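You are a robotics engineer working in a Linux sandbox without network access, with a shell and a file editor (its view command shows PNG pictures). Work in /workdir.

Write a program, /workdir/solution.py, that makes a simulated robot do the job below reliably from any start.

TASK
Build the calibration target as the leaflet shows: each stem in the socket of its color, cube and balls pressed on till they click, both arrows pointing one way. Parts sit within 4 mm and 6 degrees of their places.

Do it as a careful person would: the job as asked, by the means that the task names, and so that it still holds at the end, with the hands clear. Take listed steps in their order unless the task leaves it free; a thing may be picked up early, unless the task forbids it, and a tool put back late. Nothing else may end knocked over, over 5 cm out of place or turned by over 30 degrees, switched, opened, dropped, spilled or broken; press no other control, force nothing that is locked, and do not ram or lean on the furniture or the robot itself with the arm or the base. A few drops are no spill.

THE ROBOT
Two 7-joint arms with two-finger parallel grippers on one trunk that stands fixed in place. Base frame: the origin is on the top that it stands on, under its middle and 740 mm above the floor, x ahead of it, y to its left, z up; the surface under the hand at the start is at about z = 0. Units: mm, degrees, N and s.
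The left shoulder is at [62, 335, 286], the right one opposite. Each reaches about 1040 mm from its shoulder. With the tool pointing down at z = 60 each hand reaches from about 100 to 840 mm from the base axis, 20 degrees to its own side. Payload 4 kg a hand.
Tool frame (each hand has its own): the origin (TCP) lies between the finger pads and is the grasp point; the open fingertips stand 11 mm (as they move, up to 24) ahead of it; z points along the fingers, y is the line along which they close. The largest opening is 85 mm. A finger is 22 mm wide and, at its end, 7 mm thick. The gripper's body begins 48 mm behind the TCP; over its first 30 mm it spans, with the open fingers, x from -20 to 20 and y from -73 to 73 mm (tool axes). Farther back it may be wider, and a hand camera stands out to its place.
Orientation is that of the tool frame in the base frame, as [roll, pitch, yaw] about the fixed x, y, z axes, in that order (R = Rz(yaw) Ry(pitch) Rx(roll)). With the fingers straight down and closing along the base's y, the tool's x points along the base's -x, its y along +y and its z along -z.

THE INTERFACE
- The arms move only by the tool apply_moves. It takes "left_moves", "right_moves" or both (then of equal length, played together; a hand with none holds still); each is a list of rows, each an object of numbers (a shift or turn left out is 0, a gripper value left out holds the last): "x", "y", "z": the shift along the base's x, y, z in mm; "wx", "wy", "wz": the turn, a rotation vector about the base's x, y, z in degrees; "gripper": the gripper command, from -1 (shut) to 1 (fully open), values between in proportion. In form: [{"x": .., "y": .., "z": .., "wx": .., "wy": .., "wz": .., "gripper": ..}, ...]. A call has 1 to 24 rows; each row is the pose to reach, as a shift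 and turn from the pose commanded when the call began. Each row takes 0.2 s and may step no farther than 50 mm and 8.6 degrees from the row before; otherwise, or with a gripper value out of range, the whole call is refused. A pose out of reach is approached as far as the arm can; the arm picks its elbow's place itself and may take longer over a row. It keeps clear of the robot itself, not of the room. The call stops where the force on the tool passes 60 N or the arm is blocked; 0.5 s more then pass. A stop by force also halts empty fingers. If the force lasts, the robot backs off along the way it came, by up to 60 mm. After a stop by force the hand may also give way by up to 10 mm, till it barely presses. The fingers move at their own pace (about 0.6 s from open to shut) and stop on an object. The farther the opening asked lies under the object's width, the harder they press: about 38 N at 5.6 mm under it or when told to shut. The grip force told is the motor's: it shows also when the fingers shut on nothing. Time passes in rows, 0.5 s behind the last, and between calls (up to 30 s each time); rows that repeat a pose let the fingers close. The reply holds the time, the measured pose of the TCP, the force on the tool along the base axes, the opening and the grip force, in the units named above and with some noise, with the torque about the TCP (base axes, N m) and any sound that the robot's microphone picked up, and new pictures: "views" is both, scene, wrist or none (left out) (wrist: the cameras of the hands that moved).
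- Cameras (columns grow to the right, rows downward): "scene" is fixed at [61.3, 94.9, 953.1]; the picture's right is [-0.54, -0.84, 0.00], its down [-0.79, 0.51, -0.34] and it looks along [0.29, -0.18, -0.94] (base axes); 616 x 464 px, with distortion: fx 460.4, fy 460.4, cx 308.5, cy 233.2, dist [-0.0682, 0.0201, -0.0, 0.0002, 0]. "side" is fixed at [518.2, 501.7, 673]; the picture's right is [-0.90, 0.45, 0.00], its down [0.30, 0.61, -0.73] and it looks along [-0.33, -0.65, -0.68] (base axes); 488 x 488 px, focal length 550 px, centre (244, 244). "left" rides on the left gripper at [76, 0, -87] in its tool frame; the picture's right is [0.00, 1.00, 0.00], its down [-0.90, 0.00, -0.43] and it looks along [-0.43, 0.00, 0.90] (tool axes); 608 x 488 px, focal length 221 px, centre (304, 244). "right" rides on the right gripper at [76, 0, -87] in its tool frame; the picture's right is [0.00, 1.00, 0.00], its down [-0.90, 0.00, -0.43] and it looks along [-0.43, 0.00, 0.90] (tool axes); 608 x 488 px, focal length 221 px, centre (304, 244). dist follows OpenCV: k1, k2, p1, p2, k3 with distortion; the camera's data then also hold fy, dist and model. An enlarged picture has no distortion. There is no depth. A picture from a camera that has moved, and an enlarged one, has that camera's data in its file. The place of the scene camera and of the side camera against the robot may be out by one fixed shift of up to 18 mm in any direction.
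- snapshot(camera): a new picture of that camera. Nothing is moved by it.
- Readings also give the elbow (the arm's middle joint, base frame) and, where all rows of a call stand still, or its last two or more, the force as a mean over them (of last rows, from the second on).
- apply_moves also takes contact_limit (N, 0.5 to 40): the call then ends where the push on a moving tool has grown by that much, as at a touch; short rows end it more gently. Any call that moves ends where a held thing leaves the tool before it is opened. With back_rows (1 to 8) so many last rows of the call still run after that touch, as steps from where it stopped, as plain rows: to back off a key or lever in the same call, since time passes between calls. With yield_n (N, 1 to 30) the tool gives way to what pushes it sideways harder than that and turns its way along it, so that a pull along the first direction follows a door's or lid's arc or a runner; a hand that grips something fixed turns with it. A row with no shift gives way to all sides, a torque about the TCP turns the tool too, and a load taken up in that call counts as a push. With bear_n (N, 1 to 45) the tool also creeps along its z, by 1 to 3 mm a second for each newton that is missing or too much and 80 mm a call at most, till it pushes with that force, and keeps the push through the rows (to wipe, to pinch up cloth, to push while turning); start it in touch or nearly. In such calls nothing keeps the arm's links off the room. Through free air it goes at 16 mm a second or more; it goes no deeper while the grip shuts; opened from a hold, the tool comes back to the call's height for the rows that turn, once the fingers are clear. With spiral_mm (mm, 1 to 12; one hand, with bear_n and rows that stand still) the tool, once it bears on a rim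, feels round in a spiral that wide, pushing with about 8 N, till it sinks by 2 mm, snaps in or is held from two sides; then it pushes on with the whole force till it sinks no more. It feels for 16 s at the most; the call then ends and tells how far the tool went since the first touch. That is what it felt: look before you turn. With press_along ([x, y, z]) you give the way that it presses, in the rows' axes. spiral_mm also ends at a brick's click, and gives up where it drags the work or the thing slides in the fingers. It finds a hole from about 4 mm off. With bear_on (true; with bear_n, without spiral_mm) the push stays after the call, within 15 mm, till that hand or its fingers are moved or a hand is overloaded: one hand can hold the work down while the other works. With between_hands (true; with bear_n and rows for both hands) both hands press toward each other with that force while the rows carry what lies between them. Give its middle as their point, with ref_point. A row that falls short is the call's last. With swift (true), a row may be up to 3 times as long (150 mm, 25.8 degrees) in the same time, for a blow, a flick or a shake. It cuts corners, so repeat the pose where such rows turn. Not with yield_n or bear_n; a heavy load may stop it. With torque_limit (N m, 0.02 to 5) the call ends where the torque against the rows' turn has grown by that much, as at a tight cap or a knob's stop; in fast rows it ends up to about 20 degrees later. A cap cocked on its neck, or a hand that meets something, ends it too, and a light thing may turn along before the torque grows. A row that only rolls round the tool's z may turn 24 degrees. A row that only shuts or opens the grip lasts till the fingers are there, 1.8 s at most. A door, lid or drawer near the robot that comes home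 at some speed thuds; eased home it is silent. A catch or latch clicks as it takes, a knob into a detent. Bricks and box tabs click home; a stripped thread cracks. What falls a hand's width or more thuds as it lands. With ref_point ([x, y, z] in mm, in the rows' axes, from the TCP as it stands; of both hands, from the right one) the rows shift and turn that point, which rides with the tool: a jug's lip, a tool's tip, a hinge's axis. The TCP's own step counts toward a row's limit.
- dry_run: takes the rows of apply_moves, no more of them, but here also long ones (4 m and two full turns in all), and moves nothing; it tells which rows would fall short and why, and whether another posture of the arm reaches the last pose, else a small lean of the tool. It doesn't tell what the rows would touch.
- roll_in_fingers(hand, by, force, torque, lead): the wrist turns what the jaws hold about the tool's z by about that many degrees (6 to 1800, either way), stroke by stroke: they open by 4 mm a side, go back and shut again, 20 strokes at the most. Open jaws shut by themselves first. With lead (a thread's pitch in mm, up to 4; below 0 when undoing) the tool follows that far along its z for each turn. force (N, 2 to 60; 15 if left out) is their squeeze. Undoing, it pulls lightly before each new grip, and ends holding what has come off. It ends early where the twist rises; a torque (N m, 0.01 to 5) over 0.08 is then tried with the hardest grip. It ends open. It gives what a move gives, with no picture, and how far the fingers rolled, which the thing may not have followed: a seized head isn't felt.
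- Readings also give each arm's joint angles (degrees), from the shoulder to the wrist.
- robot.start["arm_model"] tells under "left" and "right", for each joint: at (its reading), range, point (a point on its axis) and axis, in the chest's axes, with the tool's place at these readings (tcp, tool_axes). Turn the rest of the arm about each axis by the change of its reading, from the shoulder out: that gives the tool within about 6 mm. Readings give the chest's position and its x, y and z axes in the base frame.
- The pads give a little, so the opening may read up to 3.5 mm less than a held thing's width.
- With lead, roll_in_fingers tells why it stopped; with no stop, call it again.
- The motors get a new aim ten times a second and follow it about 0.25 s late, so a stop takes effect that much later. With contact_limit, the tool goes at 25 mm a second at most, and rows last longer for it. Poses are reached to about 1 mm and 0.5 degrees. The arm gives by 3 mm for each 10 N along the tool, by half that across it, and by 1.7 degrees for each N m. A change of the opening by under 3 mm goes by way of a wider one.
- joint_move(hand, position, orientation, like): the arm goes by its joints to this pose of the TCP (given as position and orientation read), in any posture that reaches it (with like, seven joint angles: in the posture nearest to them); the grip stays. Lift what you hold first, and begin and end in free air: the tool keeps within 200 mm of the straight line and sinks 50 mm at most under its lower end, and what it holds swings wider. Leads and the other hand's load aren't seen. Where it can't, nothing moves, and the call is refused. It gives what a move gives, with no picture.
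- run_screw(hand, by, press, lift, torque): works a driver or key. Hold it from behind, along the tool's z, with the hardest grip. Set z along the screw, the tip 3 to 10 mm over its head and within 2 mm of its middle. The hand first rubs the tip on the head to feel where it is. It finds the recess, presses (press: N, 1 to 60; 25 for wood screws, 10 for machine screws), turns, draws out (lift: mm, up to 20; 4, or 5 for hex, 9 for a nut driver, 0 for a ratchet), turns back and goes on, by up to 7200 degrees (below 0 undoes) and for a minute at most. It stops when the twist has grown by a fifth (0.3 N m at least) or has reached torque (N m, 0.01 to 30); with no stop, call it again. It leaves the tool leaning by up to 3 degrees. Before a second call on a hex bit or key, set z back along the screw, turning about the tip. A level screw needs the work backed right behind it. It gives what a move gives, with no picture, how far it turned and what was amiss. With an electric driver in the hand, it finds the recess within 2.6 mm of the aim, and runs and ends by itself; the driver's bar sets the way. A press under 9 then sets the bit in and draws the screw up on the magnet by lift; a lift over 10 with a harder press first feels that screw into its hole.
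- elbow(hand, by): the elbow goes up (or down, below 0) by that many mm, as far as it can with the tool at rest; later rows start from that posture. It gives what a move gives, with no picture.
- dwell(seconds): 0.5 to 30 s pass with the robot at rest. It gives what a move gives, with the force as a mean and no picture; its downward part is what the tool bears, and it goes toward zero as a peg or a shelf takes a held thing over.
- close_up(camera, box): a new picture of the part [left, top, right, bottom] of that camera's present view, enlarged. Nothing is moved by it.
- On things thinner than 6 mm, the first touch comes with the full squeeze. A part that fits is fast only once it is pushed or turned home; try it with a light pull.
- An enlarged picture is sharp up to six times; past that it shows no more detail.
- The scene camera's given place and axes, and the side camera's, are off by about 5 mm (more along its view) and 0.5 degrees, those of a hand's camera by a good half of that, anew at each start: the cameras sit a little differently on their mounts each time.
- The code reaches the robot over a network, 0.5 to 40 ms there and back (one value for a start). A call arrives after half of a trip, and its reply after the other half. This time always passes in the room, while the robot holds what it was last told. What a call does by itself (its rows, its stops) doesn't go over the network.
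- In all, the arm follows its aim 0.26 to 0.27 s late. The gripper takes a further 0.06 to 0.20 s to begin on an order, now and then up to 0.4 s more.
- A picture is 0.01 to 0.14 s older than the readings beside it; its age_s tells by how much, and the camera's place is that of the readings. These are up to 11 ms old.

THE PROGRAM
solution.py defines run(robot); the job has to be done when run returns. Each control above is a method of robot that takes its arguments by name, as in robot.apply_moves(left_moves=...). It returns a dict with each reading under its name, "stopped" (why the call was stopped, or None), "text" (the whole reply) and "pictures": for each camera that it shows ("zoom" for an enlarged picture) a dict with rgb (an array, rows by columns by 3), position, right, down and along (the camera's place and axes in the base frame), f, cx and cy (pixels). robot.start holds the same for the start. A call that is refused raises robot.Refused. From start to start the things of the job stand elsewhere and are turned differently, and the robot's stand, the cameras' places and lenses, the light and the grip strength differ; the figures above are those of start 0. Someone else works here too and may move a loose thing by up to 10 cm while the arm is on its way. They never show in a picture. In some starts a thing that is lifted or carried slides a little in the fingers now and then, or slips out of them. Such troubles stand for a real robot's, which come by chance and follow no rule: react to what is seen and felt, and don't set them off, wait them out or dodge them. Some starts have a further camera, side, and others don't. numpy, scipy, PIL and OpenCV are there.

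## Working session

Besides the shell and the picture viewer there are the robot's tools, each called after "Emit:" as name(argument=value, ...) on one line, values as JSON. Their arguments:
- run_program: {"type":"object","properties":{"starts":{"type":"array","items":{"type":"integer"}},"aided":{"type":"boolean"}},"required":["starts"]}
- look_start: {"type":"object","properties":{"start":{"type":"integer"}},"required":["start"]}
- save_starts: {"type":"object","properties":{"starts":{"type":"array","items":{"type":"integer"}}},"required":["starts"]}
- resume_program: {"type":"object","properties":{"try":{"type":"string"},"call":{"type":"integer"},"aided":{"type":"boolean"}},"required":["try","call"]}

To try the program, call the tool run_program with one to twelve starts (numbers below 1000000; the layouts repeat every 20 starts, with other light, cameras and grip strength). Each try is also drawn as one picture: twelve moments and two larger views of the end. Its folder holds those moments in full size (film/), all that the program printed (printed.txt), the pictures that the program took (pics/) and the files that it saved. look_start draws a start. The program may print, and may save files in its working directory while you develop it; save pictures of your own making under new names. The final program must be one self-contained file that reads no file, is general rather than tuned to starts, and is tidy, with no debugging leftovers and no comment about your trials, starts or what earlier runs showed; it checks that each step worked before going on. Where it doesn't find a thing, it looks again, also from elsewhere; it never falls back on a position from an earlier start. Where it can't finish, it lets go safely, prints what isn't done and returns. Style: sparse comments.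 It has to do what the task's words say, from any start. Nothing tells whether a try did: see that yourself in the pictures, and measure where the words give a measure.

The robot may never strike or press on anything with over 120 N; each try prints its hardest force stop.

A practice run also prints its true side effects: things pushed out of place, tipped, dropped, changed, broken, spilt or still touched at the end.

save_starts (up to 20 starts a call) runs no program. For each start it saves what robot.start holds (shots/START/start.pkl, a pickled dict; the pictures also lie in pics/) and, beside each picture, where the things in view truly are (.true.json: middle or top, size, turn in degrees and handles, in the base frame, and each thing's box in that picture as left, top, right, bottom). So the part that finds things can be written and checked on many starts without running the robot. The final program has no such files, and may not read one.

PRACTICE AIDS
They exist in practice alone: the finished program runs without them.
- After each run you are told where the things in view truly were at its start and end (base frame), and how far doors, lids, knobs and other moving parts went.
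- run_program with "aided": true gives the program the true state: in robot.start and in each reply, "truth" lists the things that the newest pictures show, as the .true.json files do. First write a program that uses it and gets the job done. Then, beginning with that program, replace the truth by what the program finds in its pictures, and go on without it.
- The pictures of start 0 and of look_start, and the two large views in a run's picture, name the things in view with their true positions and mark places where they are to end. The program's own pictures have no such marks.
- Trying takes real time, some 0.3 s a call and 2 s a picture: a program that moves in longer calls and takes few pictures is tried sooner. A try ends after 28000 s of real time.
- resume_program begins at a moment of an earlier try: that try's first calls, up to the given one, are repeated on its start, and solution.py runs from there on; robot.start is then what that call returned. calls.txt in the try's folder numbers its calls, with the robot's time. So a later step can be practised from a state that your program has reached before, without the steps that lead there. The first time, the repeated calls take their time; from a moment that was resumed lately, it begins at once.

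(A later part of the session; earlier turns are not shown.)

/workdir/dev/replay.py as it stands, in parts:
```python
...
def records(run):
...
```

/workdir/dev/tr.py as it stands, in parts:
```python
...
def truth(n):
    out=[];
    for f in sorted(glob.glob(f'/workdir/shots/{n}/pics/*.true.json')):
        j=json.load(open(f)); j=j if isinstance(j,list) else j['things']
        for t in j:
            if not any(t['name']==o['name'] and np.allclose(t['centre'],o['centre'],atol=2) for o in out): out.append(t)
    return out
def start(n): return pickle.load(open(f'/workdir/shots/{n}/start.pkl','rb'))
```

```bash
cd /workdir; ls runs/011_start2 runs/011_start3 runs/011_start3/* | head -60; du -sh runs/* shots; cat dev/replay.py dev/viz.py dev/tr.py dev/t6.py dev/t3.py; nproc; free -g
```

```text
runs/011_start3/calls.txt
runs/011_start3/film.png
runs/011_start3/printed.txt
runs/011_start3/rec.pkl
runs/011_start3/solution.py

runs/011_start2:
calls.txt
film.png
printed.txt
rec.pkl
solution.py

runs/011_start3:
calls.txt
film.png
printed.txt
rec.pkl
solution.py
3.7M	runs/002_start15
36M	runs/003_start15
1.1M	runs/004_start15
864K	runs/005_start15
19M	runs/006_start15
18M	runs/007_start15
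1.7M	runs/008_start15
12M	runs/009_start15
2.3M	runs/010_start0
2.4M	runs/011_start0
2.5M	runs/011_start1
1.9M	runs/011_start2
2.6M	runs/011_start3
92M	shots
"""replay(run): runs the run's own solution.py on its recorded replies; FITS lists (time, views, outline, result pose, support, caller)."""
import pickle,glob,types,io,contextlib,sys,os,numpy as np
from PIL import Image
class End(BaseException): pass
def records(run):
    d=glob.glob(f'/workdir/runs/{run:03d}_*')[0] if isinstance(run,int) else run
    f=open(d+'/rec.pkl','rb'); out=[]
    while True:
        try: out.append(pickle.load(f))
        except EOFError: break
    nums=sorted({os.path.basename(p).split('_')[0] for p in glob.glob(d+'/pics/*.png')}); k=0
    for n,kw,r in out:
        if isinstance(r,dict) and r.get('pictures'):
            for c,p in r['pictures'].items(): p['file']=f'{d}/pics/{nums[k]}_{c}.png'
            k+=1
    return d,out
def load(r):
    for p in r.get('pictures',{}).values():
        if 'rgb' not in p: p['rgb']=np.array(Image.open(p['file']).convert('RGB'))
    return r
class Fake:
    class Refused(Exception): pass
    def __init__(s,recs,until): s.recs=recs; s.i=0; s.start=load(recs[0][2]); s.until=until; s.time=0
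    def __getattr__(s,name):
        def f(**kw):
            s.i+=1
            if s.i>=len(s.recs) or s.time>s.until: raise End
            n,k,r=s.recs[s.i]
            if n!=name: print('DIVERGED',s.i,n,name,file=sys.stderr); raise End
            if isinstance(r,str): raise s.Refused(r)
            s.time=r.get('time',s.time); return load(r)
        return f
def replay(run,until=1e9,src=None,quiet=True):
    d,recs=records(run); text=open(src or d+'/solution.py').read().split('import pickle as _pk')[0]
    m=types.ModuleType('m'); exec(compile(text,'solution','exec'),m.__dict__)
    R=Fake(recs,until); m.FITS=[]; m.VIEWS=[]; loc=m.locate; vi=m.View.__init__
    def locate(views,outline,guess,*a,**k):
        r=loc(views,outline,guess,*a,**k)
        m.FITS.append(types.SimpleNamespace(t=R.time,call=R.i,view=views[0],outline=outline,guess=guess,pose=r[0],sup=r[1],by=sys._getframe(1).f_code.co_name,args=a)); return r
    def init(s,pic,*a,**k):
        vi(s,pic,*a,**k)
        if not any(pic is p for p in R.start['pictures'].values()): s.t=R.time; s.file=pic.get('file'); m.VIEWS.append(s)
    m.locate=locate; m.View.__init__=init; m.job=m.Job(R); m.R=R
    with contextlib.redirect_stdout(io.StringIO()) if quiet else contextlib.nullcontext():
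        try: m.job.run()
        except End: pass
    return m
import sys,pickle,os
from sol import *
from PIL import Image
np.set_printoptions(precision=2,suppress=True,linewidth=200)
def overlay(view,rows,out=None,col=(255,0,255),s=1):
    im=cv2.resize(view.rgb,None,fx=s,fy=s,interpolation=cv2.INTER_CUBIC) if out is None else out
    im=im.copy()
    for u in view.project(rows[:,:3]):
        if np.abs(u).max()<5000: cv2.circle(im,tuple(np.round(((u+.5)*s-.5)*8).astype(int)),8,col,-1,cv2.LINE_AA,3)
    return im
def show(view,outline,T,**k): return overlay(view,placed(T,outline(apply(inverse(T),view.eye))),**k)
def sheet(ims,cols=3,name='m.png',scale=1):
    if scale!=1: ims=[cv2.resize(i,None,fx=scale,fy=scale,interpolation=cv2.INTER_AREA) for i in ims]
    w=max(i.shape[1] for i in ims);h=max(i.shape[0] for i in ims)
    W=np.zeros((h*((len(ims)+cols-1)//cols),w*cols,3),np.uint8)
    for k,i in enumerate(ims): W[k//cols*h:k//cols*h+i.shape[0],k%cols*w:k%cols*w+i.shape[1]]=i
    Image.fromarray(W).save('/workdir/dev/'+name)
def oldview(f,m):
    d=pickle.load(open(f,'rb'));c=d['pic'];tool=pose(d['pose'][d['cam']][0],View.given_frame(c)[:3,:3]@CAMERA_AXES.T)
    v=View(c,tool@shift(76.3+m[0],m[1],-86.7+m[2])@turn(*m[3:])@pose(axes=CAMERA_AXES)); v.tool=tool; return v
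def kept(f):
    d=pickle.load(open(f,'rb')); return View(d,d['frame'])
import json,glob,pickle,numpy as np
def truth(n):
    out=[];
    for f in sorted(glob.glob(f'/workdir/shots/{n}/pics/*.true.json')):
        j=json.load(open(f)); j=j if isinstance(j,list) else j['things']
        for t in j:
            if not any(t['name']==o['name'] and np.allclose(t['centre'],o['centre'],atol=2) for o in out): out.append(t)
    return out
def start(n): return pickle.load(open(f'/workdir/shots/{n}/start.pkl','rb'))
from viz import *
from replay import *
import sys
def topmap(cols):
    im=np.zeros((500,700,3),np.uint8)
    for x,y,r,t in sorted(cols.tolist(),key=lambda c:c[3]):
        c=cv2.applyColorMap(np.uint8([[min(255,t*.94)]]),cv2.COLORMAP_TURBO)[0,0][::-1].tolist()
        cv2.circle(im,(int(350-y/2),int(400-x/2)),int(r/2),c,-1)
    return im
if __name__=='__main__':
    m=replay(int(sys.argv[1]),24)
    ims=[v.rgb for v in m.VIEWS[:3]]+[topmap(m.job.obstacles())]
    sheet(ims,2,scale=.8)
    d,recs=records(int(sys.argv[1]))
    for n,k,r in recs:
        if n=='close_up' and 'truth' in r: last=r
    print(last['truth'][:2])
from viz import *
from tr import *
import time,sys,sol
op=sol.peaks; SC=[]
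def pk(score,*a,**k):
    r=op(score,*a,**k); SC[:]=[score[x] for x in r]; return r
sol.peaks=pk
for n in range(20):
    s=start(n);T=truth(n); t0=time.time()
    O=[Overview(View(s['pictures'][c])) for c in sys.argv[1].split(',')]
    def err(P,name): return min([np.hypot(*(P[:2,3]-t['centre'][:2])) for t in T if t['name']==name]+[999])
    B=find_base(O)
    def rep(C,name):
        r=[(err(c,name),x) for c,x in zip(C,SC) if gap(c,B)[0]>88]
        return ','.join('%.0f'%(10*x) for e,x in r if e<26)+'/'+','.join('%.0f'%(10*x)+('n' if e<60 else '') for e,x in r if e>=26)
    o=f'{n:2d} cube '+rep(find_cubes(O),'code cube')
    for c in SOCKETS: o+='  '+c[0]+' '+rep(find_stems(O,c),c+' stem')
    o+='  balls '+rep(find_balls(O),'marker ball')
    print(o)
2
               total        used        free      shared  buff/cache   available
Mem:               3           0           3           0           0           3
Swap:              0           0           0
```

View /workdir/start0/pics/000_scene.png

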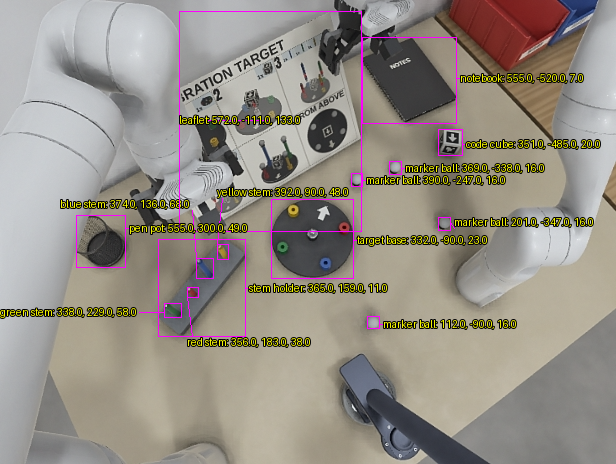

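```bash
cd /workdir; head -c 5000 runs/011_start2/printed.txt; echo; echo ------; cat runs/011_start2/calls.txt | head -40
```

```text
  [19] survey base (230.0 90.0 0.0 y60.0 l0.0) cub(137.5 -205.0 0.0 y30.0 l0.0) blu(432.5 197.5 6.0 y0.0 l0.0) gre(480.0 280.0 6.0 y0.0 l0.0) yel(405.0 155.0 6.0 y0.0 l0.0) red(460.0 240.0 6.0 y0.0 l0.0) bal(195.0 -152.5 0.0 y0.0 l0.0) bal(175.0 -262.5 0.0 y0.0 l0.0) bal(442.5 45.0 0.0 y0.0 l0.0) bal(180.0 -82.5 0.0 y0.0 l0.0)
  [29] base (235.9 90.7 0.0 y58.9 l0.0) False sup [0.78]
base: the base is not seen clearly
  [50] survey base (235.9 90.7 0.0 y58.9 l0.0) cub(137.5 -207.5 0.0 y30.0 l0.0) blu(430.0 200.0 6.0 y0.0 l0.0) gre(485.0 280.0 6.0 y0.0 l0.0) yel(402.5 157.5 6.0 y0.0 l0.0) red(457.5 237.5 6.0 y0.0 l0.0) bal(175.0 -262.5 0.0 y0.0 l0.0) bal(177.5 -82.5 0.0 y0.0 l0.0) bal(192.5 -152.5 0.0 y0.0 l0.0) bal(442.5 45.0 0.0 y0.0 l0.0)
  [58] base (236.3 90.8 0.0 y58.8 l0.0) True sup [0.82]
base: the base is not seen clearly
  [87] right (394.9 -330.7 372.3 y-71.2 l5.7) F [-0.1 -0.8 -0.2] w 85.2 ['stops so far: 1, the hardest at 63 N', 'stopped in row 3 (right hand): the force on the tool passed ']
  [87] survey base (236.3 90.8 0.0 y58.8 l0.0) cub(137.5 -210.0 0.0 y30.0 l0.0) blu(425.0 197.5 6.0 y0.0 l0.0) gre(482.5 280.0 6.0 y0.0 l0.0) yel(400.0 155.0 6.0 y0.0 l0.0) red(455.0 237.5 6.0 y0.0 l0.0) bal(437.5 37.5 0.0 y0.0 l0.0) bal(175.0 -92.5 0.0 y0.0 l0.0) bal(190.0 -162.5 0.0 y0.0 l0.0) bal(172.5 -272.5 0.0 y0.0 l0.0)
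  [94] right (178.6 109.5 297.7 y-17.5 l3.4) F [-1.3 -1.6  0.1] w 85.2 ['stops so far: 1, the hardest at 63 N']
  [95] right (179.2 108.4 299.8 y-17.2 l0.2) F [-0.3 -0.1  0.8] w 85.2 ['stops so far: 1, the hardest at 63 N']
  [97] right (179.2 108.8 190.6 y-17.3 l0.3) F [-0.3  0.1  0.1] w 85.2 ['stops so far: 1, the hardest at 63 N']
  [97] base (236.4 90.6 0.0 y58.7 l0.0) True sup [0.82]
  [100] right (236.8 90.2 135.7 y67.8 l0.2) F [0.  0.1 0.2] w 85.2 ['stops so far: 1, the hardest at 63 N']
  [103] right (263.3 77.0 150.2 y152.7 l0.4) F [ 0.8 -0.3  1.1] w 85.2 ['stops so far: 1, the hardest at 63 N']
base: the base is not seen clearly
  [105] right (263.1 77.6 303.1 y152.6 l0.4) F [ 1.3  0.6 -0.1] w 85.2 ['stops so far: 1, the hardest at 63 N']
  [108] right (380.1 -380.0 380.5 y90.3 l0.2) F [-0.4  0.6  0.2] w 85.2 ['stops so far: 1, the hardest at 63 N']
  [111] left (329.4 19.5 369.6 y-60.0 l0.4) F [0.5 0.  0.8] w 85.5 ['stops so far: 1, the hardest at 63 N']
  [114] left (379.5 380.5 379.4 y-90.0 l0.2) F [0.  0.2 0.7] w 85.5 ['stops so far: 1, the hardest at 63 N']
  [116] right (330.3 -19.8 370.9 y60.0 l0.3) F [ 0.6  0.7 -0.1] w 85.2 ['stops so far: 1, the hardest at 63 N']
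  [116] survey base (236.4 90.6 0.0 y58.7 l0.0) cub(137.5 -207.5 0.0 y30.0 l0.0) blu(427.5 197.5 6.0 y0.0 l0.0) gre(482.5 280.0 6.0 y0.0 l0.0) yel(400.0 157.5 6.0 y0.0 l0.0) red(455.0 240.0 6.0 y0.0 l0.0) bal(172.5 -262.5 0.0 y0.0 l0.0) bal(190.0 -152.5 0.0 y0.0 l0.0) bal(440.0 45.0 0.0 y0.0 l0.0) bal(177.5 -82.5 0.0 y0.0 l0.0)
  [125] right (179.5 108.8 293.3 y-17.1 l0.3) F [ 0.3  0.4 -0.3] w 85.2 ['stops so far: 1, the hardest at 63 N']
  [126] right (179.0 108.4 190.2 y-17.0 l0.2) F [ 0.1 -0.2  0.4] w 85.2 ['stops so far: 1, the hardest at 63 N']
  [126] base (236.1 90.8 0.0 y58.8 l0.0) True sup [0.85]
  [130] right (236.0 90.8 136.2 y67.7 l0.1) F [ 0.1 -0.3  0.1] w 85.2 ['stops so far: 1, the hardest at 63 N']
  [133] right (262.7 77.3 150.6 y153.1 l0.3) F [ 0.4  0.  -0.1] w 85.2 ['stops so far: 1, the hardest at 63 N']
base: the base is not seen clearly
  [134] right (263.5 77.1 304.4 y153.0 l0.4) F [ 0.  -0.3  0.6] w 85.2 ['stops so far: 1, the hardest at 63 N']
  [138] right (379.9 -380.5 380.8 y90.4 l0.1) F [-0.1  0.3  0.6] w 85.2 ['stops so far: 1, the hardest at 63 N']
  [142] left (285.2 403.7 373.6 y35.3 l0.2) F [ 0.  -1.1  0.1] w 85.5 ['stops so far: 1, the hardest at 63 N']
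  [145] left (219.3 419.4 369.6 y120.3 l0.1) F [0.  0.1 0.3] w 85.5 ['stops so far: 1, the hardest at 63 N']
  [145] left (220.1 419.5 379.6 y120.2 l0.1) F [0.  0.4 0.3] w 85.5 ['stops so far: 1, the hardest at 63 N']
  [155] left (379.7 380.3 379.8 y-89.9 l0.3) F [ 0.4 -0.1  0.5] w 85.5 ['stops so far: 1, the hardest at 63 N']
  [159] right (284.8 -403.3 374.7 y-34.9 l0.3) F [-0.7 -1.   0.3] w 85.2 ['stops so far: 1, the hardest at 63 N']
  [162] right (220.1 -419.6 370.7 y-120.1 l0.0) F [ 0.2 -0.3  0.9] w 85.2 ['stops so far: 1, the hardest at 63 N']
  [162] survey base (230.0 80.0 0.0 y60.0 l0.0) cub(135.0 -217.5 0.0 y30.0 l0.0) blu(430.0 190.0 6.0 y0.0 l0.0) gre(490.0 272.5 6.0 y0.0 l0.0) yel(402.5 147.5 6.0 y0.0 l0.0) red(457.5 232.5 6.0 y0.0 l0.0) bal(442.5 35.0 0.0 y0.0 l0.0) bal(175.0 -272.5 0.0 y0.0 l0.0) bal(192.5 -162.5 0.0 y0.0 l0.0) bal(172.5 -97.5 0.0 y0.0 l0.0)
  [171] right (173.5 97.7 293.3 y-16.8 l0.2) F [-0.4  0.1  0.6] w 85.2 ['stops so far: 1, the hardest at 63 N']
  [173] right (172.6 97.4 191.6 y-16.9 l0.2) F [-0.5  0.5 -0.7] w 85.2 ['stops so far: 1, the hardest at 63 N']
  [173] base (236.0 91.0 0.0 y58.8 l0.0) False sup [0.73]
  [176] right (236.3 90.9 135.1 y68.1 l0.2) F [-0.6 -0.5 -0.3] w 85.2 ['st
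------
1 1.6 s apply_moves
2 5.2 s joint_move
3 6.3 s apply_moves
4 9.0 s joint_move
5 9.0 s snapshot
6 9.0 s dry_run
7 12.2 s apply_moves
8 12.3 s snapshot
9 12.3 s dry_run
10 15.5 s apply_moves
11 15.6 s dry_run
12 18.8 s apply_moves
13 18.8 s snapshot
14 24.5 s dry_run
15 27.1 s apply_moves
16 28.6 s apply_moves
17 28.6 s snapshot
18 28.6 s close_up
19 28.7 s dry_run
20 31.8 s apply_moves
21 31.8 s close_up
22 31.8 s dry_run
23 35.0 s apply_moves
24 35.0 s close_up
25 35.1 s dry_run
26 36.9 s apply_moves
27 40.0 s apply_moves
28 40.0 s snapshot
29 40.1 s dry_run
30 43.2 s apply_moves
31 43.2 s snapshot
32 43.3 s dry_run
33 46.5 s apply_moves
34 46.5 s dry_run
35 49.7 s apply_moves
36 49.7 s snapshot
37 54.5 s dry_run
38 56.7 s apply_moves
39 58.2 s apply_moves
40 58.2 s snapshot
```

View /workdir/dev/scenes0.png

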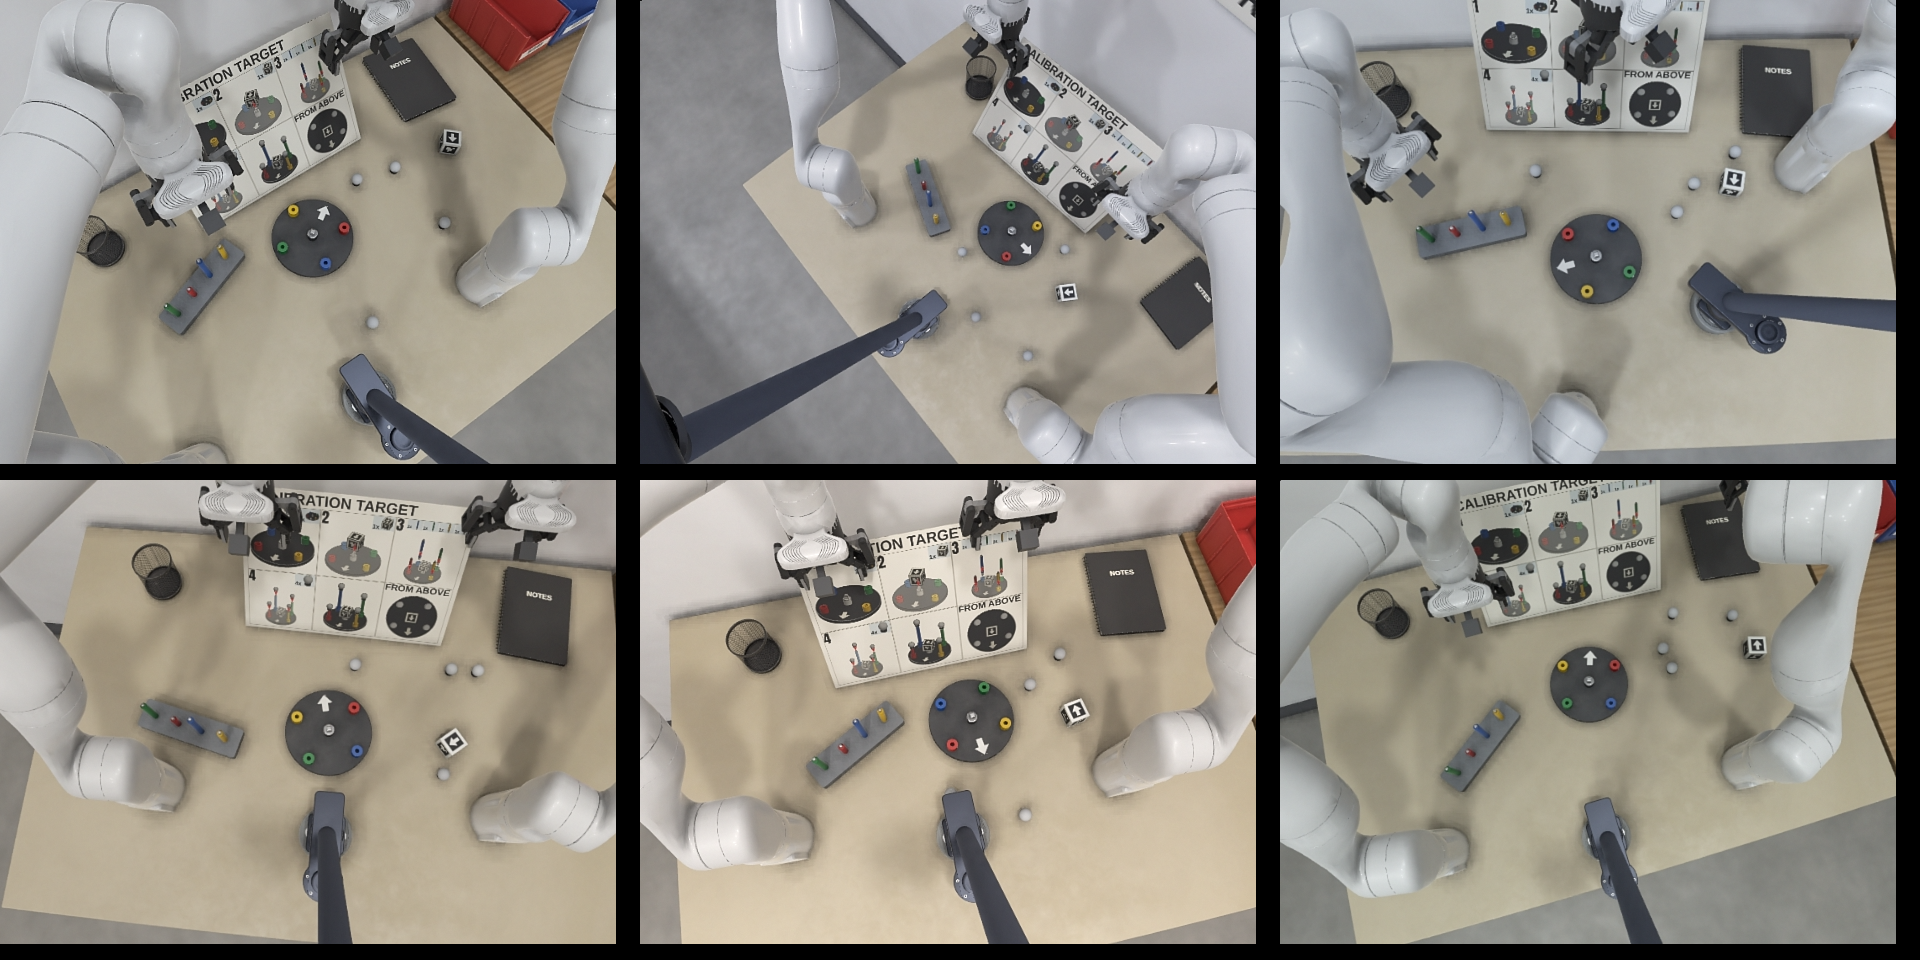

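```bash
cd /workdir/dev; cat > t8.py <<'E'
from tr import *
np.set_printoptions(precision=0,suppress=True,linewidth=200)
for n in range(20):
    T=truth(n); s=start(n)
    d={t['name']:t for t in T}
    L=d.get('leaflet'); N=d.get('notebook'); P=d.get('pen pot'); B=d['target base']
    print(n,'leaf',np.array(L['centre']),L['yaw'],'nb',N and np.array(N['centre'][:2]),'pot',P and np.array(P['centre'][:2]),'base',np.array(B['centre'][:2]),'L',np.array(s['left_position']),'R',np.array(s['right_position']), sorted(set(t['name'] for t in T)-{'leaflet','notebook','pen pot','target base','marker ball','code cube','stem holder','red stem','green stem','blue stem','yellow stem'}))
print(d['leaflet'])
E
python3 t8.py; sed -n 55,70p ../runs/011_start2/calls.txt; python3 - <<'E'
import sys; sys.path.insert(0,'/workdir/dev')
from replay import *
d,recs=records('/workdir/runs/011_start2')
for i,(n,k,r) in enumerate(recs):
    if isinstance(r,dict) and 76<r.get('time',0)<92 and n!='dry_run': print(i,n,list(k), r['text'][:900] if r['stopped'] else (r['right_position'],r['right_orientation'],r['right_joint angles'],r['right_elbow']))
E
```

```text
0 leaf [ 572. -111.  133.] -89.0 nb [ 555. -520.] pot [555. 300.] base [332. -90.] L [366.  86. 344.] R [ 508. -296.  267.] []
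1 leaf [555. 101. 133.] -85.0 nb [ 555. -420.] pot [555. 400.] base [326.  16.] L [495. 300. 284.] R [ 444. -119.  248.] []
2 leaf [ 493. -169.  133.] -138.0 nb None pot [781. 138.] base [230.  87.] L [493. 228. 252.] R [367. -81. 350.] []
3 leaf [511.  -6. 133.] -91.0 nb [ 505. -420.] pot [505. 400.] base [202.  10.] L [432. 157. 322.] R [ 489. -238.  280.] []
4 leaf [450.  -6. 133.] -89.0 nb [ 455. -470.] pot [455. 350.] base [223. -65.] L [440. 135. 268.] R [ 435. -150.  304.] []
5 leaf [616. -81. 133.] -93.0 nb [ 605. -470.] pot [605. 350.] base [330. -57.] L [445. 117. 260.] R [ 506. -417.  297.] ['parts bin']
6 leaf [560.  66. 133.] -92.0 nb [ 555. -420.] pot [555. 400.] base [281. -50.] L [447. 109. 280.] R [ 543. -382.  263.] ['parts bin']
7 leaf [612. -13. 133.] -88.0 nb [ 605. -420.] pot [605. 400.] base [358.  10.] L [440. 135. 311.] R [ 487. -242.  308.] []
8 leaf [473.  62. 133.] -89.0 nb [ 505. -370.] pot [505. 450.] base [181.  57.] L [442. 316. 296.] R [372. -56. 297.] []
9 leaf [567.  14. 133.] -92.0 nb [ 555. -420.] pot [555. 400.] base [328. -32.] L [479. 257. 344.] R [ 434. -152.  281.] []
10 leaf [622. -97. 133.] -91.0 nb [ 605. -520.] pot [605. 300.] base [209. -95.] L [454.  74. 351.] R [ 404. -363.  294.] []
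11 leaf [552.  88. 133.] -91.0 nb [ 555. -370.] pot [555. 450.] base [348.  57.] L [494. 226. 250.] R [ 431. -160.  268.] []
12 leaf [619. -50. 133.] -90.0 nb [ 605. -470.] pot [605. 350.] base [341. -48.] L [540.  65. 321.] R [ 520. -388.  301.] []
13 leaf [ 510. -118.  133.] -90.0 nb [ 505. -520.] pot [505. 300.] base [227. -79.] L [543. -16. 286.] R [ 452. -411.  344.] []
14 leaf [580. -47. 133.] -89.0 nb [ 605. -520.] pot [605. 300.] base [ 370. -146.] L [376.   4. 262.] R [ 517. -441.  262.] ['parts bin']
15 leaf [556.  44. 133.] -87.0 nb [ 555. -320.] pot [555. 500.] base [329.  75.] L [397. 371. 323.] R [455. -64. 247.] []
16 leaf [512.  -5. 133.] -89.0 nb [ 555. -470.] pot [555. 350.] base [249. -58.] L [542.  44. 316.] R [ 502. -407.  279.] ['parts bin']
17 leaf [602.  26. 133.] -90.0 nb [ 605. -470.] pot [605. 350.] base [ 200. -128.] L [539.  67. 337.] R [ 403. -365.  288.] []
18 leaf [ 649. -155.  133.] -89.0 nb [ 655. -470.] pot [655. 350.] base [261. -98.] L [448. 103. 309.] R [ 438. -322.  265.] []
19 leaf [564.  63. 133.] -91.0 nb [ 555. -420.] pot [555. 400.] base [281. -22.] L [414. 201. 351.] R [ 480. -256.  293.] []
{'name': 'leaflet', 'centre': [564.0, 63.0, 133.0], 'size': [420.0, 193.0, 265.0], 'yaw': -91.0, 'tilt': 0, 'foot_top_z': [0.0, 265.0], 'box': [26, 206, 362, 387]}
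55 74.6 s dry_run
56 79.5 s apply_moves
57 79.6 s dry_run
58 84.5 s apply_moves
59 85.6 s apply_moves
60 86.7 s apply_moves
61 89.8 s dry_run
62 93.9 s apply_moves
63 95.0 s apply_moves
64 96.6 s apply_moves
65 96.6 s snapshot
66 96.6 s close_up
67 96.7 s dry_run
68 99.8 s apply_moves
69 99.8 s close_up
70 99.8 s dry_runTraceback (most recent call last):
  File "<stdin>", line 3, in <module>
  File "/workdir/dev/replay.py", line 14, in records
    for c,p in r['pictures'].items(): p['file']=f'{d}/pics/{nums[k]}_{c}.png'
                                                            ~~~~^^^
IndexError: list index out of range
```

```bash
cd /workdir/dev; sed -i "s|for c,p in r\['pictures'\].items(): p\['file'\]=f'{d}/pics/{nums\[k\]}_{c}.png'|for c,p in r['pictures'].items(): p['file']=f'{d}/pics/{nums[k]}_{c}.png' if k<len(nums) else None|" replay.py; python3 - <<'E'
import sys; sys.path.insert(0,'/workdir/dev')
from replay import *
d,recs=records('/workdir/runs/011_start2')
for i,(n,k,r) in enumerate(recs):
    if isinstance(r,dict) and (76<r.get('time',0)<92 or i<5) and 'right_position' in r: print(i,n,list(k), r['text'][:1500] if r.get('stopped') else (r['right_position'],r['right_orientation'],r['right_joint angles'],r['right_elbow']))
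E
cat ../shots/2/pics/*scene*.true.json | head -c 2500
```

```text
0 start [] ([367.3, -80.9, 349.8], [180.0, 0.0, 180.0], [25.9, 12.3, -16.5, 85.2, 3.5, 83.0, 137.5], [144.3, -295.7, 695.0])
1 apply_moves ['left_moves'] ([367.3, -80.9, 349.8], [180.0, 0.0, 180.0], [25.9, 12.4, -16.5, 85.2, 3.5, 83.0, 137.5], [144.3, -295.7, 695.0])
2 joint_move ['hand', 'position', 'orientation', 'like'] ([367.3, -80.9, 349.8], [180.0, 0.0, 180.0], [25.9, 12.3, -16.5, 85.2, 3.5, 83.0, 137.5], [144.3, -295.7, 695.0])
3 apply_moves ['right_moves'] ([367.3, -81.0, 380.0], [180.0, 0.0, 180.0], [25.9, 12.0, -16.7, 80.1, 3.4, 88.4, 137.7], [138.0, -298.0, 698.0])
4 joint_move ['hand', 'position', 'orientation', 'like'] ([379.4, -380.1, 380.3], [180.0, -0.2, 89.9], [-1.2, 1.1, 8.4, 92.0, -0.4, 86.9, 99.5], [69.2, -337.7, 706.6])
56 apply_moves ['left_moves'] ([380.0, -379.4, 379.7], [179.8, 0.2, 90.3], [-130.1, -5.6, -111.7, 90.5, -5.1, 87.2, 108.8], [81.7, -283.3, 702.8])
58 apply_moves ['right_moves'] ([400.6, -324.2, 372.2], [180.0, -3.2, -68.9], [-117.0, -36.3, -69.8, 90.2, -33.2, 98.8, -25.0], [166.4, -97.0, 621.6])
59 apply_moves ['right_moves'] ([400.2, -324.6, 371.7], [-179.9, -3.1, -69.2], [-117.0, -36.1, -70.0, 90.4, -33.1, 98.5, -25.3], [166.6, -100.5, 623.5])
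60 apply_moves ['right_moves'] time: 86.7
left_position: [380.4, 379.0, 379.6]
left_orientation: [-179.8, 0.1, -89.9]
left_wrist_force: [0.1, -0.5, -0.5]
left_moment: [-0.01, -0.04, 0.02]
left_width: 85.5
left_grasp_force: 0.1
left_joint angles: [-20.6, 1.6, -12.0, 91.6, 0.4, 86.7, 98.5]
left_elbow: [69.4, 339.4, 709.0]
right_position: [394.9, -330.7, 372.3]
right_orientation: [179.7, -5.7, -71.2]
right_wrist_force: [-0.1, -0.8, -0.2]
right_moment: [0.13, 0.01, 0.04]
right_width: 85.2
right_grasp_force: 0.0
right_joint angles: [-115.3, -37.8, -67.0, 91.3, -32.5, 97.8, -26.1]
right_elbow: [165.6, -90.4, 614.4]
right joints allow a turn about the tool's z of: [170.0, -240.0]
chest position: [0.1, -0.2, 285.8]
chest axes: [[1.0, -0.0002, 0.0], [0.0002, 1.0, 0.0001], [0.0, -0.0001, 1.0]]
stops so far: 1, the hardest at 63 N
stopped in row 3 (right hand): the force on the tool passed its limit at 63 N (the readings are from after the stop); the commanded pose is now the measured one
{"time_s": 0.0, "things": [{"name": "target base", "centre": [230.0, 87.0, 23.0], "size": [176.0, 176.0, 46.0], "yaw": 149.0, "tilt": 0, "foot_top_z": [0.0, 46.0], "box": [270, 214, 362, 304]}, {"name": "green stem", "centre": [483.0, 280.0, 58.0], "size": [12.0, 12.0, 104.0], "yaw": -124.0, "tilt": 0, "foot_top_z": [6.0, 110.0], "box": [136, 226, 156, 243]}, {"name": "red stem", "centre": [455.0, 238.0, 38.0], "size": [12.0, 12.0, 64.0], "yaw": -124.0, "tilt": 0, "foot_top_z": [6.0, 70.0], "box": [169, 226, 181, 237]}, {"name": "blue stem", "centre": [428.0, 197.0, 68.0], "size": [12.0, 12.0, 124.0], "yaw": -124.0, "tilt": 0, "foot_top_z": [6.0, 130.0], "box": [187, 210, 206, 232]}, {"name": "yellow stem", "centre": [400.0, 155.0, 48.0], "size": [12.0, 12.0, 84.0], "yaw": -124.0, "tilt": 0, "foot_top_z":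 [6.0, 90.0], "box": [220, 210, 231, 226]}, {"name": "marker ball", "centre": [439.0, 41.0, 16.0], "size": [25.0, 23.0, 31.0], "yaw": -92.0, "tilt": 0, "foot_top_z": [0.0, 31.0], "box": [250, 164, 262, 178]}, {"name": "marker ball", "centre": [175.0, -265.0, 16.0], "size": [25.0, 23.0, 31.0], "yaw": 19.0, "tilt": 0, "foot_top_z": [0.0, 31.0], "box": [449, 145, 461, 159]}, {"name": "marker ball", "centre": [177.0, -87.0, 16.0], "size": [25.0, 23.0, 31.0], "yaw": 123.0, "tilt": 0, "foot_top_z": [0.0, 31.0], "box": [390, 205, 404, 219]}, {"name": "marker ball", "centre": [191.0, -156.0, 16.0], "size": [25.0, 23.0, 31.0], "yaw": -116.0, "tilt": 0, "foot_top_z": [0.0, 31.0], "box": [408, 177, 420, 190]}, {"name": "code cube", "centre": [137.0, -208.0, 20.0], "size": [40.0, 40.0, 40.0], "yaw": -149.0, "tilt": 0, "foot_top_z": [0.0, 40.0], "box": [438, 168, 466, 197]}, {"name": "stem holder", "centre": [442.0, 218.0, 11.0], "size": [210.0, 60.0, 22.0], "yaw": -124.0, "tilt": 0, "foot_top_z": [0.0, 22.0], "box": [136, 206, 247, 260]}, {"name": "leaflet", "centre": [493.0, -169.0, 133.0], "size": [420.0, 193.0, 265.0], "yaw": -138.0, "tilt": 0, "foot_top_z": [0.0, 265.0], "box": [184, -6, 432, 133]}, {"name": "pen pot", "centre": [781.0, 138.0, 49.0], "size": [80.0, 80.0, 98.0], "yaw": -135.0, "tilt": 0, "foot_top_z": [0.0, 98.0], "box": [79, 60, 132, 119]}]}
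```

View /workdir/runs/011_start2/film.png

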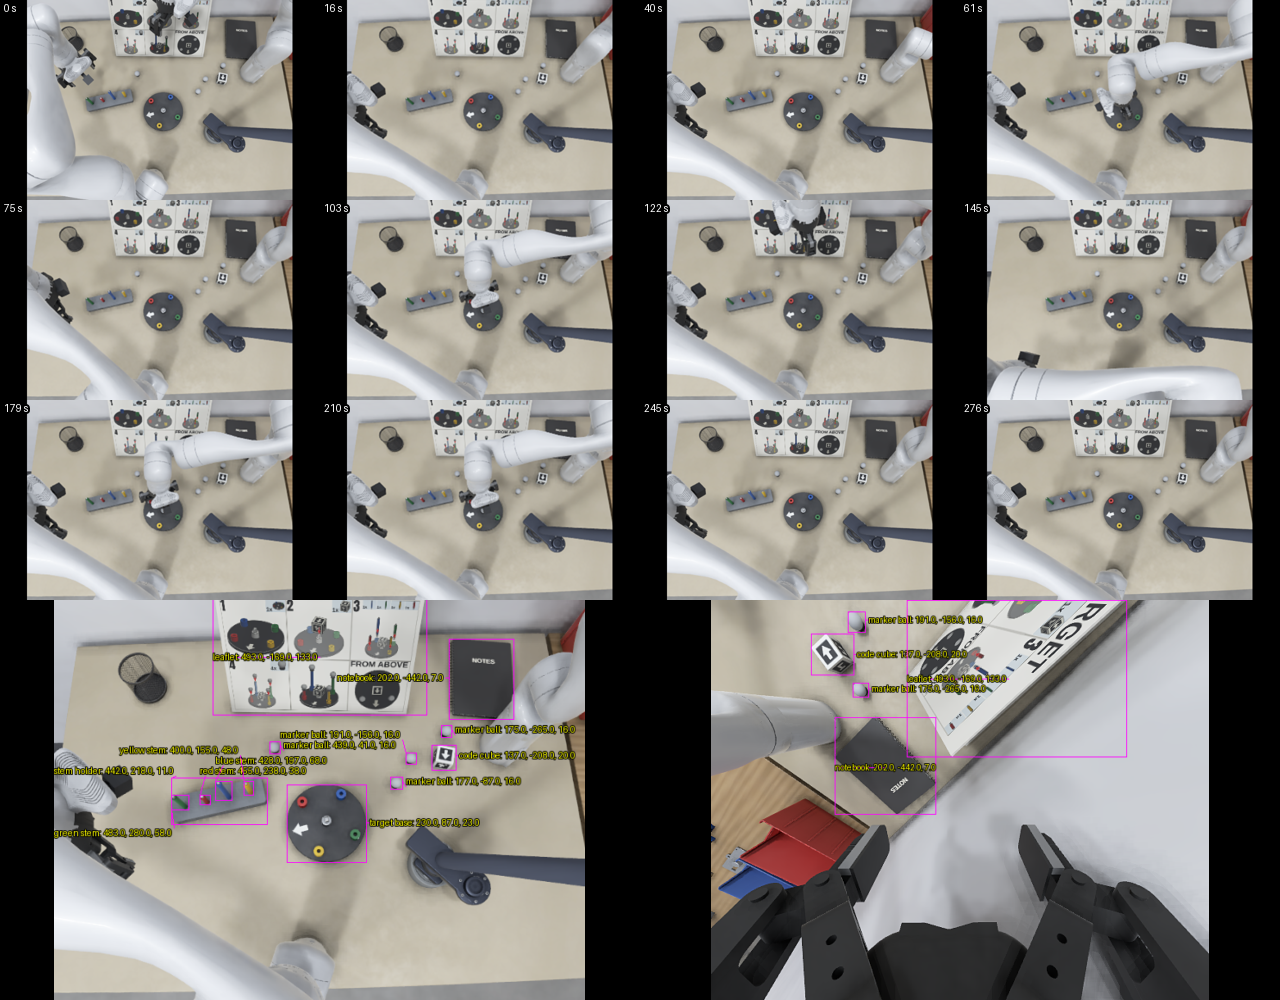

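```bash
cd /workdir/dev; python3 - <<'E'
import sys; sys.path.insert(0,'/workdir/dev')
from replay import *
from scipy.spatial.transform import Rotation as R
np.set_printoptions(precision=0,suppress=True,linewidth=200)
for st in (0,1,3):
  d,recs=records(f'/workdir/runs/011_start{st}')
  if st==0: print(recs[0][2]['arm_model']['left']['range'])
  last={'left':None,'right':None}
  print('start',st)
  for i,(n,k,r) in enumerate(recs):
    if isinstance(r,dict) and 'right_position' in r:
      for a,s in (('left',1),('right',-1)):
        p=np.array(r[a+'_position']); A=R.from_euler('xyz',r[a+'_orientation'],degrees=True).as_matrix()
        w=p-309.5*A[:,2]-[62,335*s,286]; e=np.array(r[a+'_elbow'])-[62,335*s,286]
        sw=np.cross(w[:2]/np.hypot(*w[:2]),e[:2])
        if last[a] is None or abs(sw-last[a])>45:
            last[a]=sw; print('  ',int(r['time']),a,p,'side %.0f'%sw,np.array(r[a+'_joint angles']))
E
```

```text
[[-175.0, 175.0], [-126.0, 126.0], [-175.0, 175.0], [2.0, 145.0], [-175.0, 175.0], [-117.0, 117.0], [-175.0, 175.0]]
start 0
   0 left [366.  86. 344.] side 19 [ 25.  12. -17.  87.   3.  82. 138.]
   0 right [ 508. -296.  267.] side -132 [-31.  32. -58.  86.  27.  77. 151.]
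   8 right [ 380. -380.  380.] side -1 [-9.  1.  0. 92. -0. 87. 99.]
   31 right [333. -89. 135.] side -91 [ 13.  27. -38. 116.  23.  45. -23.]
   34 right [ 350. -114.  151.] side -164 [ -7.  35. -63. 114.  38.  55.  51.]
   38 right [ 380. -379.  380.] side -118 [-77.  18. -90.  90.  18.  90.  77.]
   50 left [357. -70. 152.] side 104 [ 31.  40. -37.  88.  26.  61.  68.]
   55 left [380. 380. 381.] side 4 [-24.   2. -15.  91.   1.  87.  98.]
   63 right [ 351. -484.   64.] side -65 [-45.  30. -22. 127.  24.  27. -37.]
   74 right [333. -90. 108.] side -205 [ -2.  44. -67. 117.  51.  56.  32.]
   91 right [374. 139. 176.] side -156 [ 30.  54. -60.  70.  45.  80.  34.]
   183 right [354. 182. 265.] side -108 [ 40.  50. -55.  52.  39.  92.  24.]
   218 right [ 379. -380.  382.] side -192 [ -73.   32. -104.   90.   31.   98.   60.]
   221 left [111. -95. 305.] side 108 [ 48.  25. -53.  85.  20.  80. -12.]
   250 left [380. 379. 380.] side 8 [-40.   3. -33.  91.   1.  87.  98.]
   282 right [400. -87. 303.] side -144 [ -8.  30. -70.  87.  29.  82.  15.]
   284 right [ 381. -381.  379.] side -190 [ -73.   30. -103.   90.   30.   96.   62.]
   289 left [ 202. -350.  301.] side 63 [ 68.  54. -41.  31.  32.  89.   3.]
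   296 left [ 201. -345.   28.] side 108 [ 62.  65. -37.  62.  40.  52. -10.]
   319 left [381. 381. 379.] side 49 [-73.   8. -72.  90.   8.  87.  91.]
   321 right [ 372. -340.  302.] side -139 [-71.  22. -91. 104.  22.  78.  34.]
   372 right [265. -78. 304.] side -79 [-11.  13. -74. 102.  13.  74.  -2.]
   375 right [ 381. -380.  382.] side -204 [ -70.   34. -106.   89.   33.   99.   58.]
start 1
   0 left [495. 300. 284.] side 130 [-34.  30. -61.  87.  27.  79. 151.]
   0 right [ 444. -119.  248.] side -65 [  6.  24. -32.  91.  14.  69. 139.]
   5 left [380. 380. 380.] side 2 [-11.   1.  -2.  92.   0.  87.  99.]
   9 right [ 379. -380.  380.] side 0 [-9.  1.  1. 92. -0. 87. 99.]
   32 right [326.  14. 135.] side -79 [ 32.  32. -30. 102.  20.  50. -18.]
   35 right [348.  -6. 149.] side -148 [ 14.  39. -54. 101.  36.  59.  56.]
   40 right [ 381. -381.  380.] side -17 [-54.   4. -47.  90.   3.  87.  97.]
   49 left [328.  14. 136.] side 60 [ 34.  29. -23. 106.  15.  48. -14.]
   52 left [349.  35. 150.] side 120 [ 14.  33. -46. 106.  29.  54.  62.]
   56 left [ 325. -202.   97.] side 40 [ 57.  50. -14.  69.  12.  62. -34.]
   59 left [ 325. -194.   64.] side 105 [ 46.  56. -34.  72.  32.  61.  39.]
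   70 left [326.  16. 109.] side 13 [ 46.  29.  -4. 110.   3.  42. -54.]
   93 right [214. 207. 302.] side -105 [ 53.  43. -50.  56.  32.  93.  -3.]
   289 right [ 380. -380.  380.] side -5 [-41.   3. -33.  91.   2.  87.  97.]
   323 right [ 146. -238.  303.] side 183 [-46. -26. -80. 115.  -2.  94.  47.]
   330 right [ 380. -381.  380.] side -10 [-36.   3. -29.  91.   1.  87.  98.]
start 3
   0 left [432. 157. 322.] side 56 [ -2.  18. -36.  86.  10.  79. 145.]
   0 right [ 489. -238.  280.] side -130 [-25.  30. -59.  87.  26.  78. 144.]
   4 left [380. 380. 380.] side 1 [-13.   1.  -4.  92.   0.  87.  99.]
   9 right [ 380. -380.  380.] side -2 [-11.   1.  -2.  92.   0.  87.  99.]
   29 right [152.  30. 190.] side -65 [  50.   20.  -32.  110.   13.   54. -108.]
   32 right [205.   8. 134.] side -136 [ 30.  32. -52. 114.  33.  49. -34.]
   35 right [230.  -5. 149.] side -219 [ 15.  44. -76. 113.  48.  64.  39.]
   44 left [145.  -9. 302.] side -236 [-47. -40. -76.  99. -39.  92. -45.]
   49 left [199.  10. 135.] side -170 [ -72.  -33. -116.  118.  -38.   53.   43.]
   53 left [228.  24. 151.] side -96 [ -90.  -22. -137.  117.  -21.   48.  116.]
   56 left [ 201. -238.   96.] side -154 [ -81.  -59. -124.   71.  -47.   73.    8.]
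   69 left [201.  10. 109.] side -85 [ -94.  -26. -147.  121.  -23.   39.  130.]
   91 left [179. 262. 301.] side -283 [-76. -45. -57. 116. -15.  98.  74.]
   98 left [378. 381. 380.] side 46 [-74.   8. -73.  90.   7.  88.  91.]
   103 right [176. 261. 301.] side -95 [ 63.  51. -55.  42.  40. 100.  -6.]
   120 right [166. -51. 163.] side -146 [ 16.  26. -70. 124.  32.  51. -18.]
   136 right [204. 356. 225.] side -96 [ 64.  57. -49.  43.  43.  80. -20.]
   183 right [224.  75. 128.] side -147 [ 36.  40. -51. 102.  37.  56. -30.]
   201 right [192. 308. 220.] side -72 [ 68.  58. -40.  37.  33.  92. -45.]
   218 right [251. -38. 101.] side -126 [ 23.  32. -46. 120.  36.  42. -36.]
   267 right [ 378. -381.  381.] side -180 [ -75.   29. -102.   90.   28.   95.   64.]
   270 left [219. 130. 368.] side -275 [-75. -53. -42. 101. -37. 118.  28.]
   274 left [382. 380. 381.] side 30 [-63.   6. -59.  90.   5.  88.  93.]
   278 right [ 222. -128.  368.] side -7 [ -99.    8. -151.  101.    4.   86.  -52.]
   284 right [ 378. -381.  380.] side -183 [ -74.   30. -102.   90.   29.   96.   64.]
   289 left [ 137. -225.  303.] side -135 [ -75.  -46. -115.   55.  -42.   99.  -71.]
   302 left [223.  76. 192.] side -86 [ -82.  -14. -126.  120.  -14.   53.  -48.]
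   317 left [223.  75. 304.] side -35 [ -70.   -3. -120.  105.   -3.   73.  -61.]
   320 left [380. 379. 379.] side 236 [ -66.   41. -112.   90.   38.  104.   48.]
   336 right [141.  44. 220.] side -133 [ 34.  27. -61. 104.  27.  64. -19.]
   393 right [135.  32. 156.] side -70 [ 42.  15. -44. 132.  42.  20. -45.]
   433 right [138.  36. 104.] side -13 [ 76.  20.  -5. 138.  72.   4. -76.]
   435 right [136.  32. 174.] side -65 [ 37.  13. -49. 131.  35.  23. -38.]
   439 right [135.  32. 162.] side -9 [ 76.   8.  -4. 142.  75.   3. -79.]
   440 right [135.  32. 156.] side -60 [  46.   14.  -41.  145.  122.   16. -127.]
   441 right [135.  32. 155.] side -151 [  26.   26.  -71.  145.  108.   33. -112.]
   442 right [135.  33. 155.] side -225 [  23.   39.  -86.  145.  103.   50. -108.]
   447 right [138.  33. 176.] side -305 [  -2.   64. -101.  132.   72.   45.  -13.]
   485 right [ 380. -380.  379.] side -228 [ -67.   40. -111.   90.   38.  103.   51.]<stdin>:15: DeprecationWarning: Arrays of 2-dimensional vectors are deprecated. Use arrays of 3-dimensional vectors instead. (deprecated in NumPy 2.0)
```

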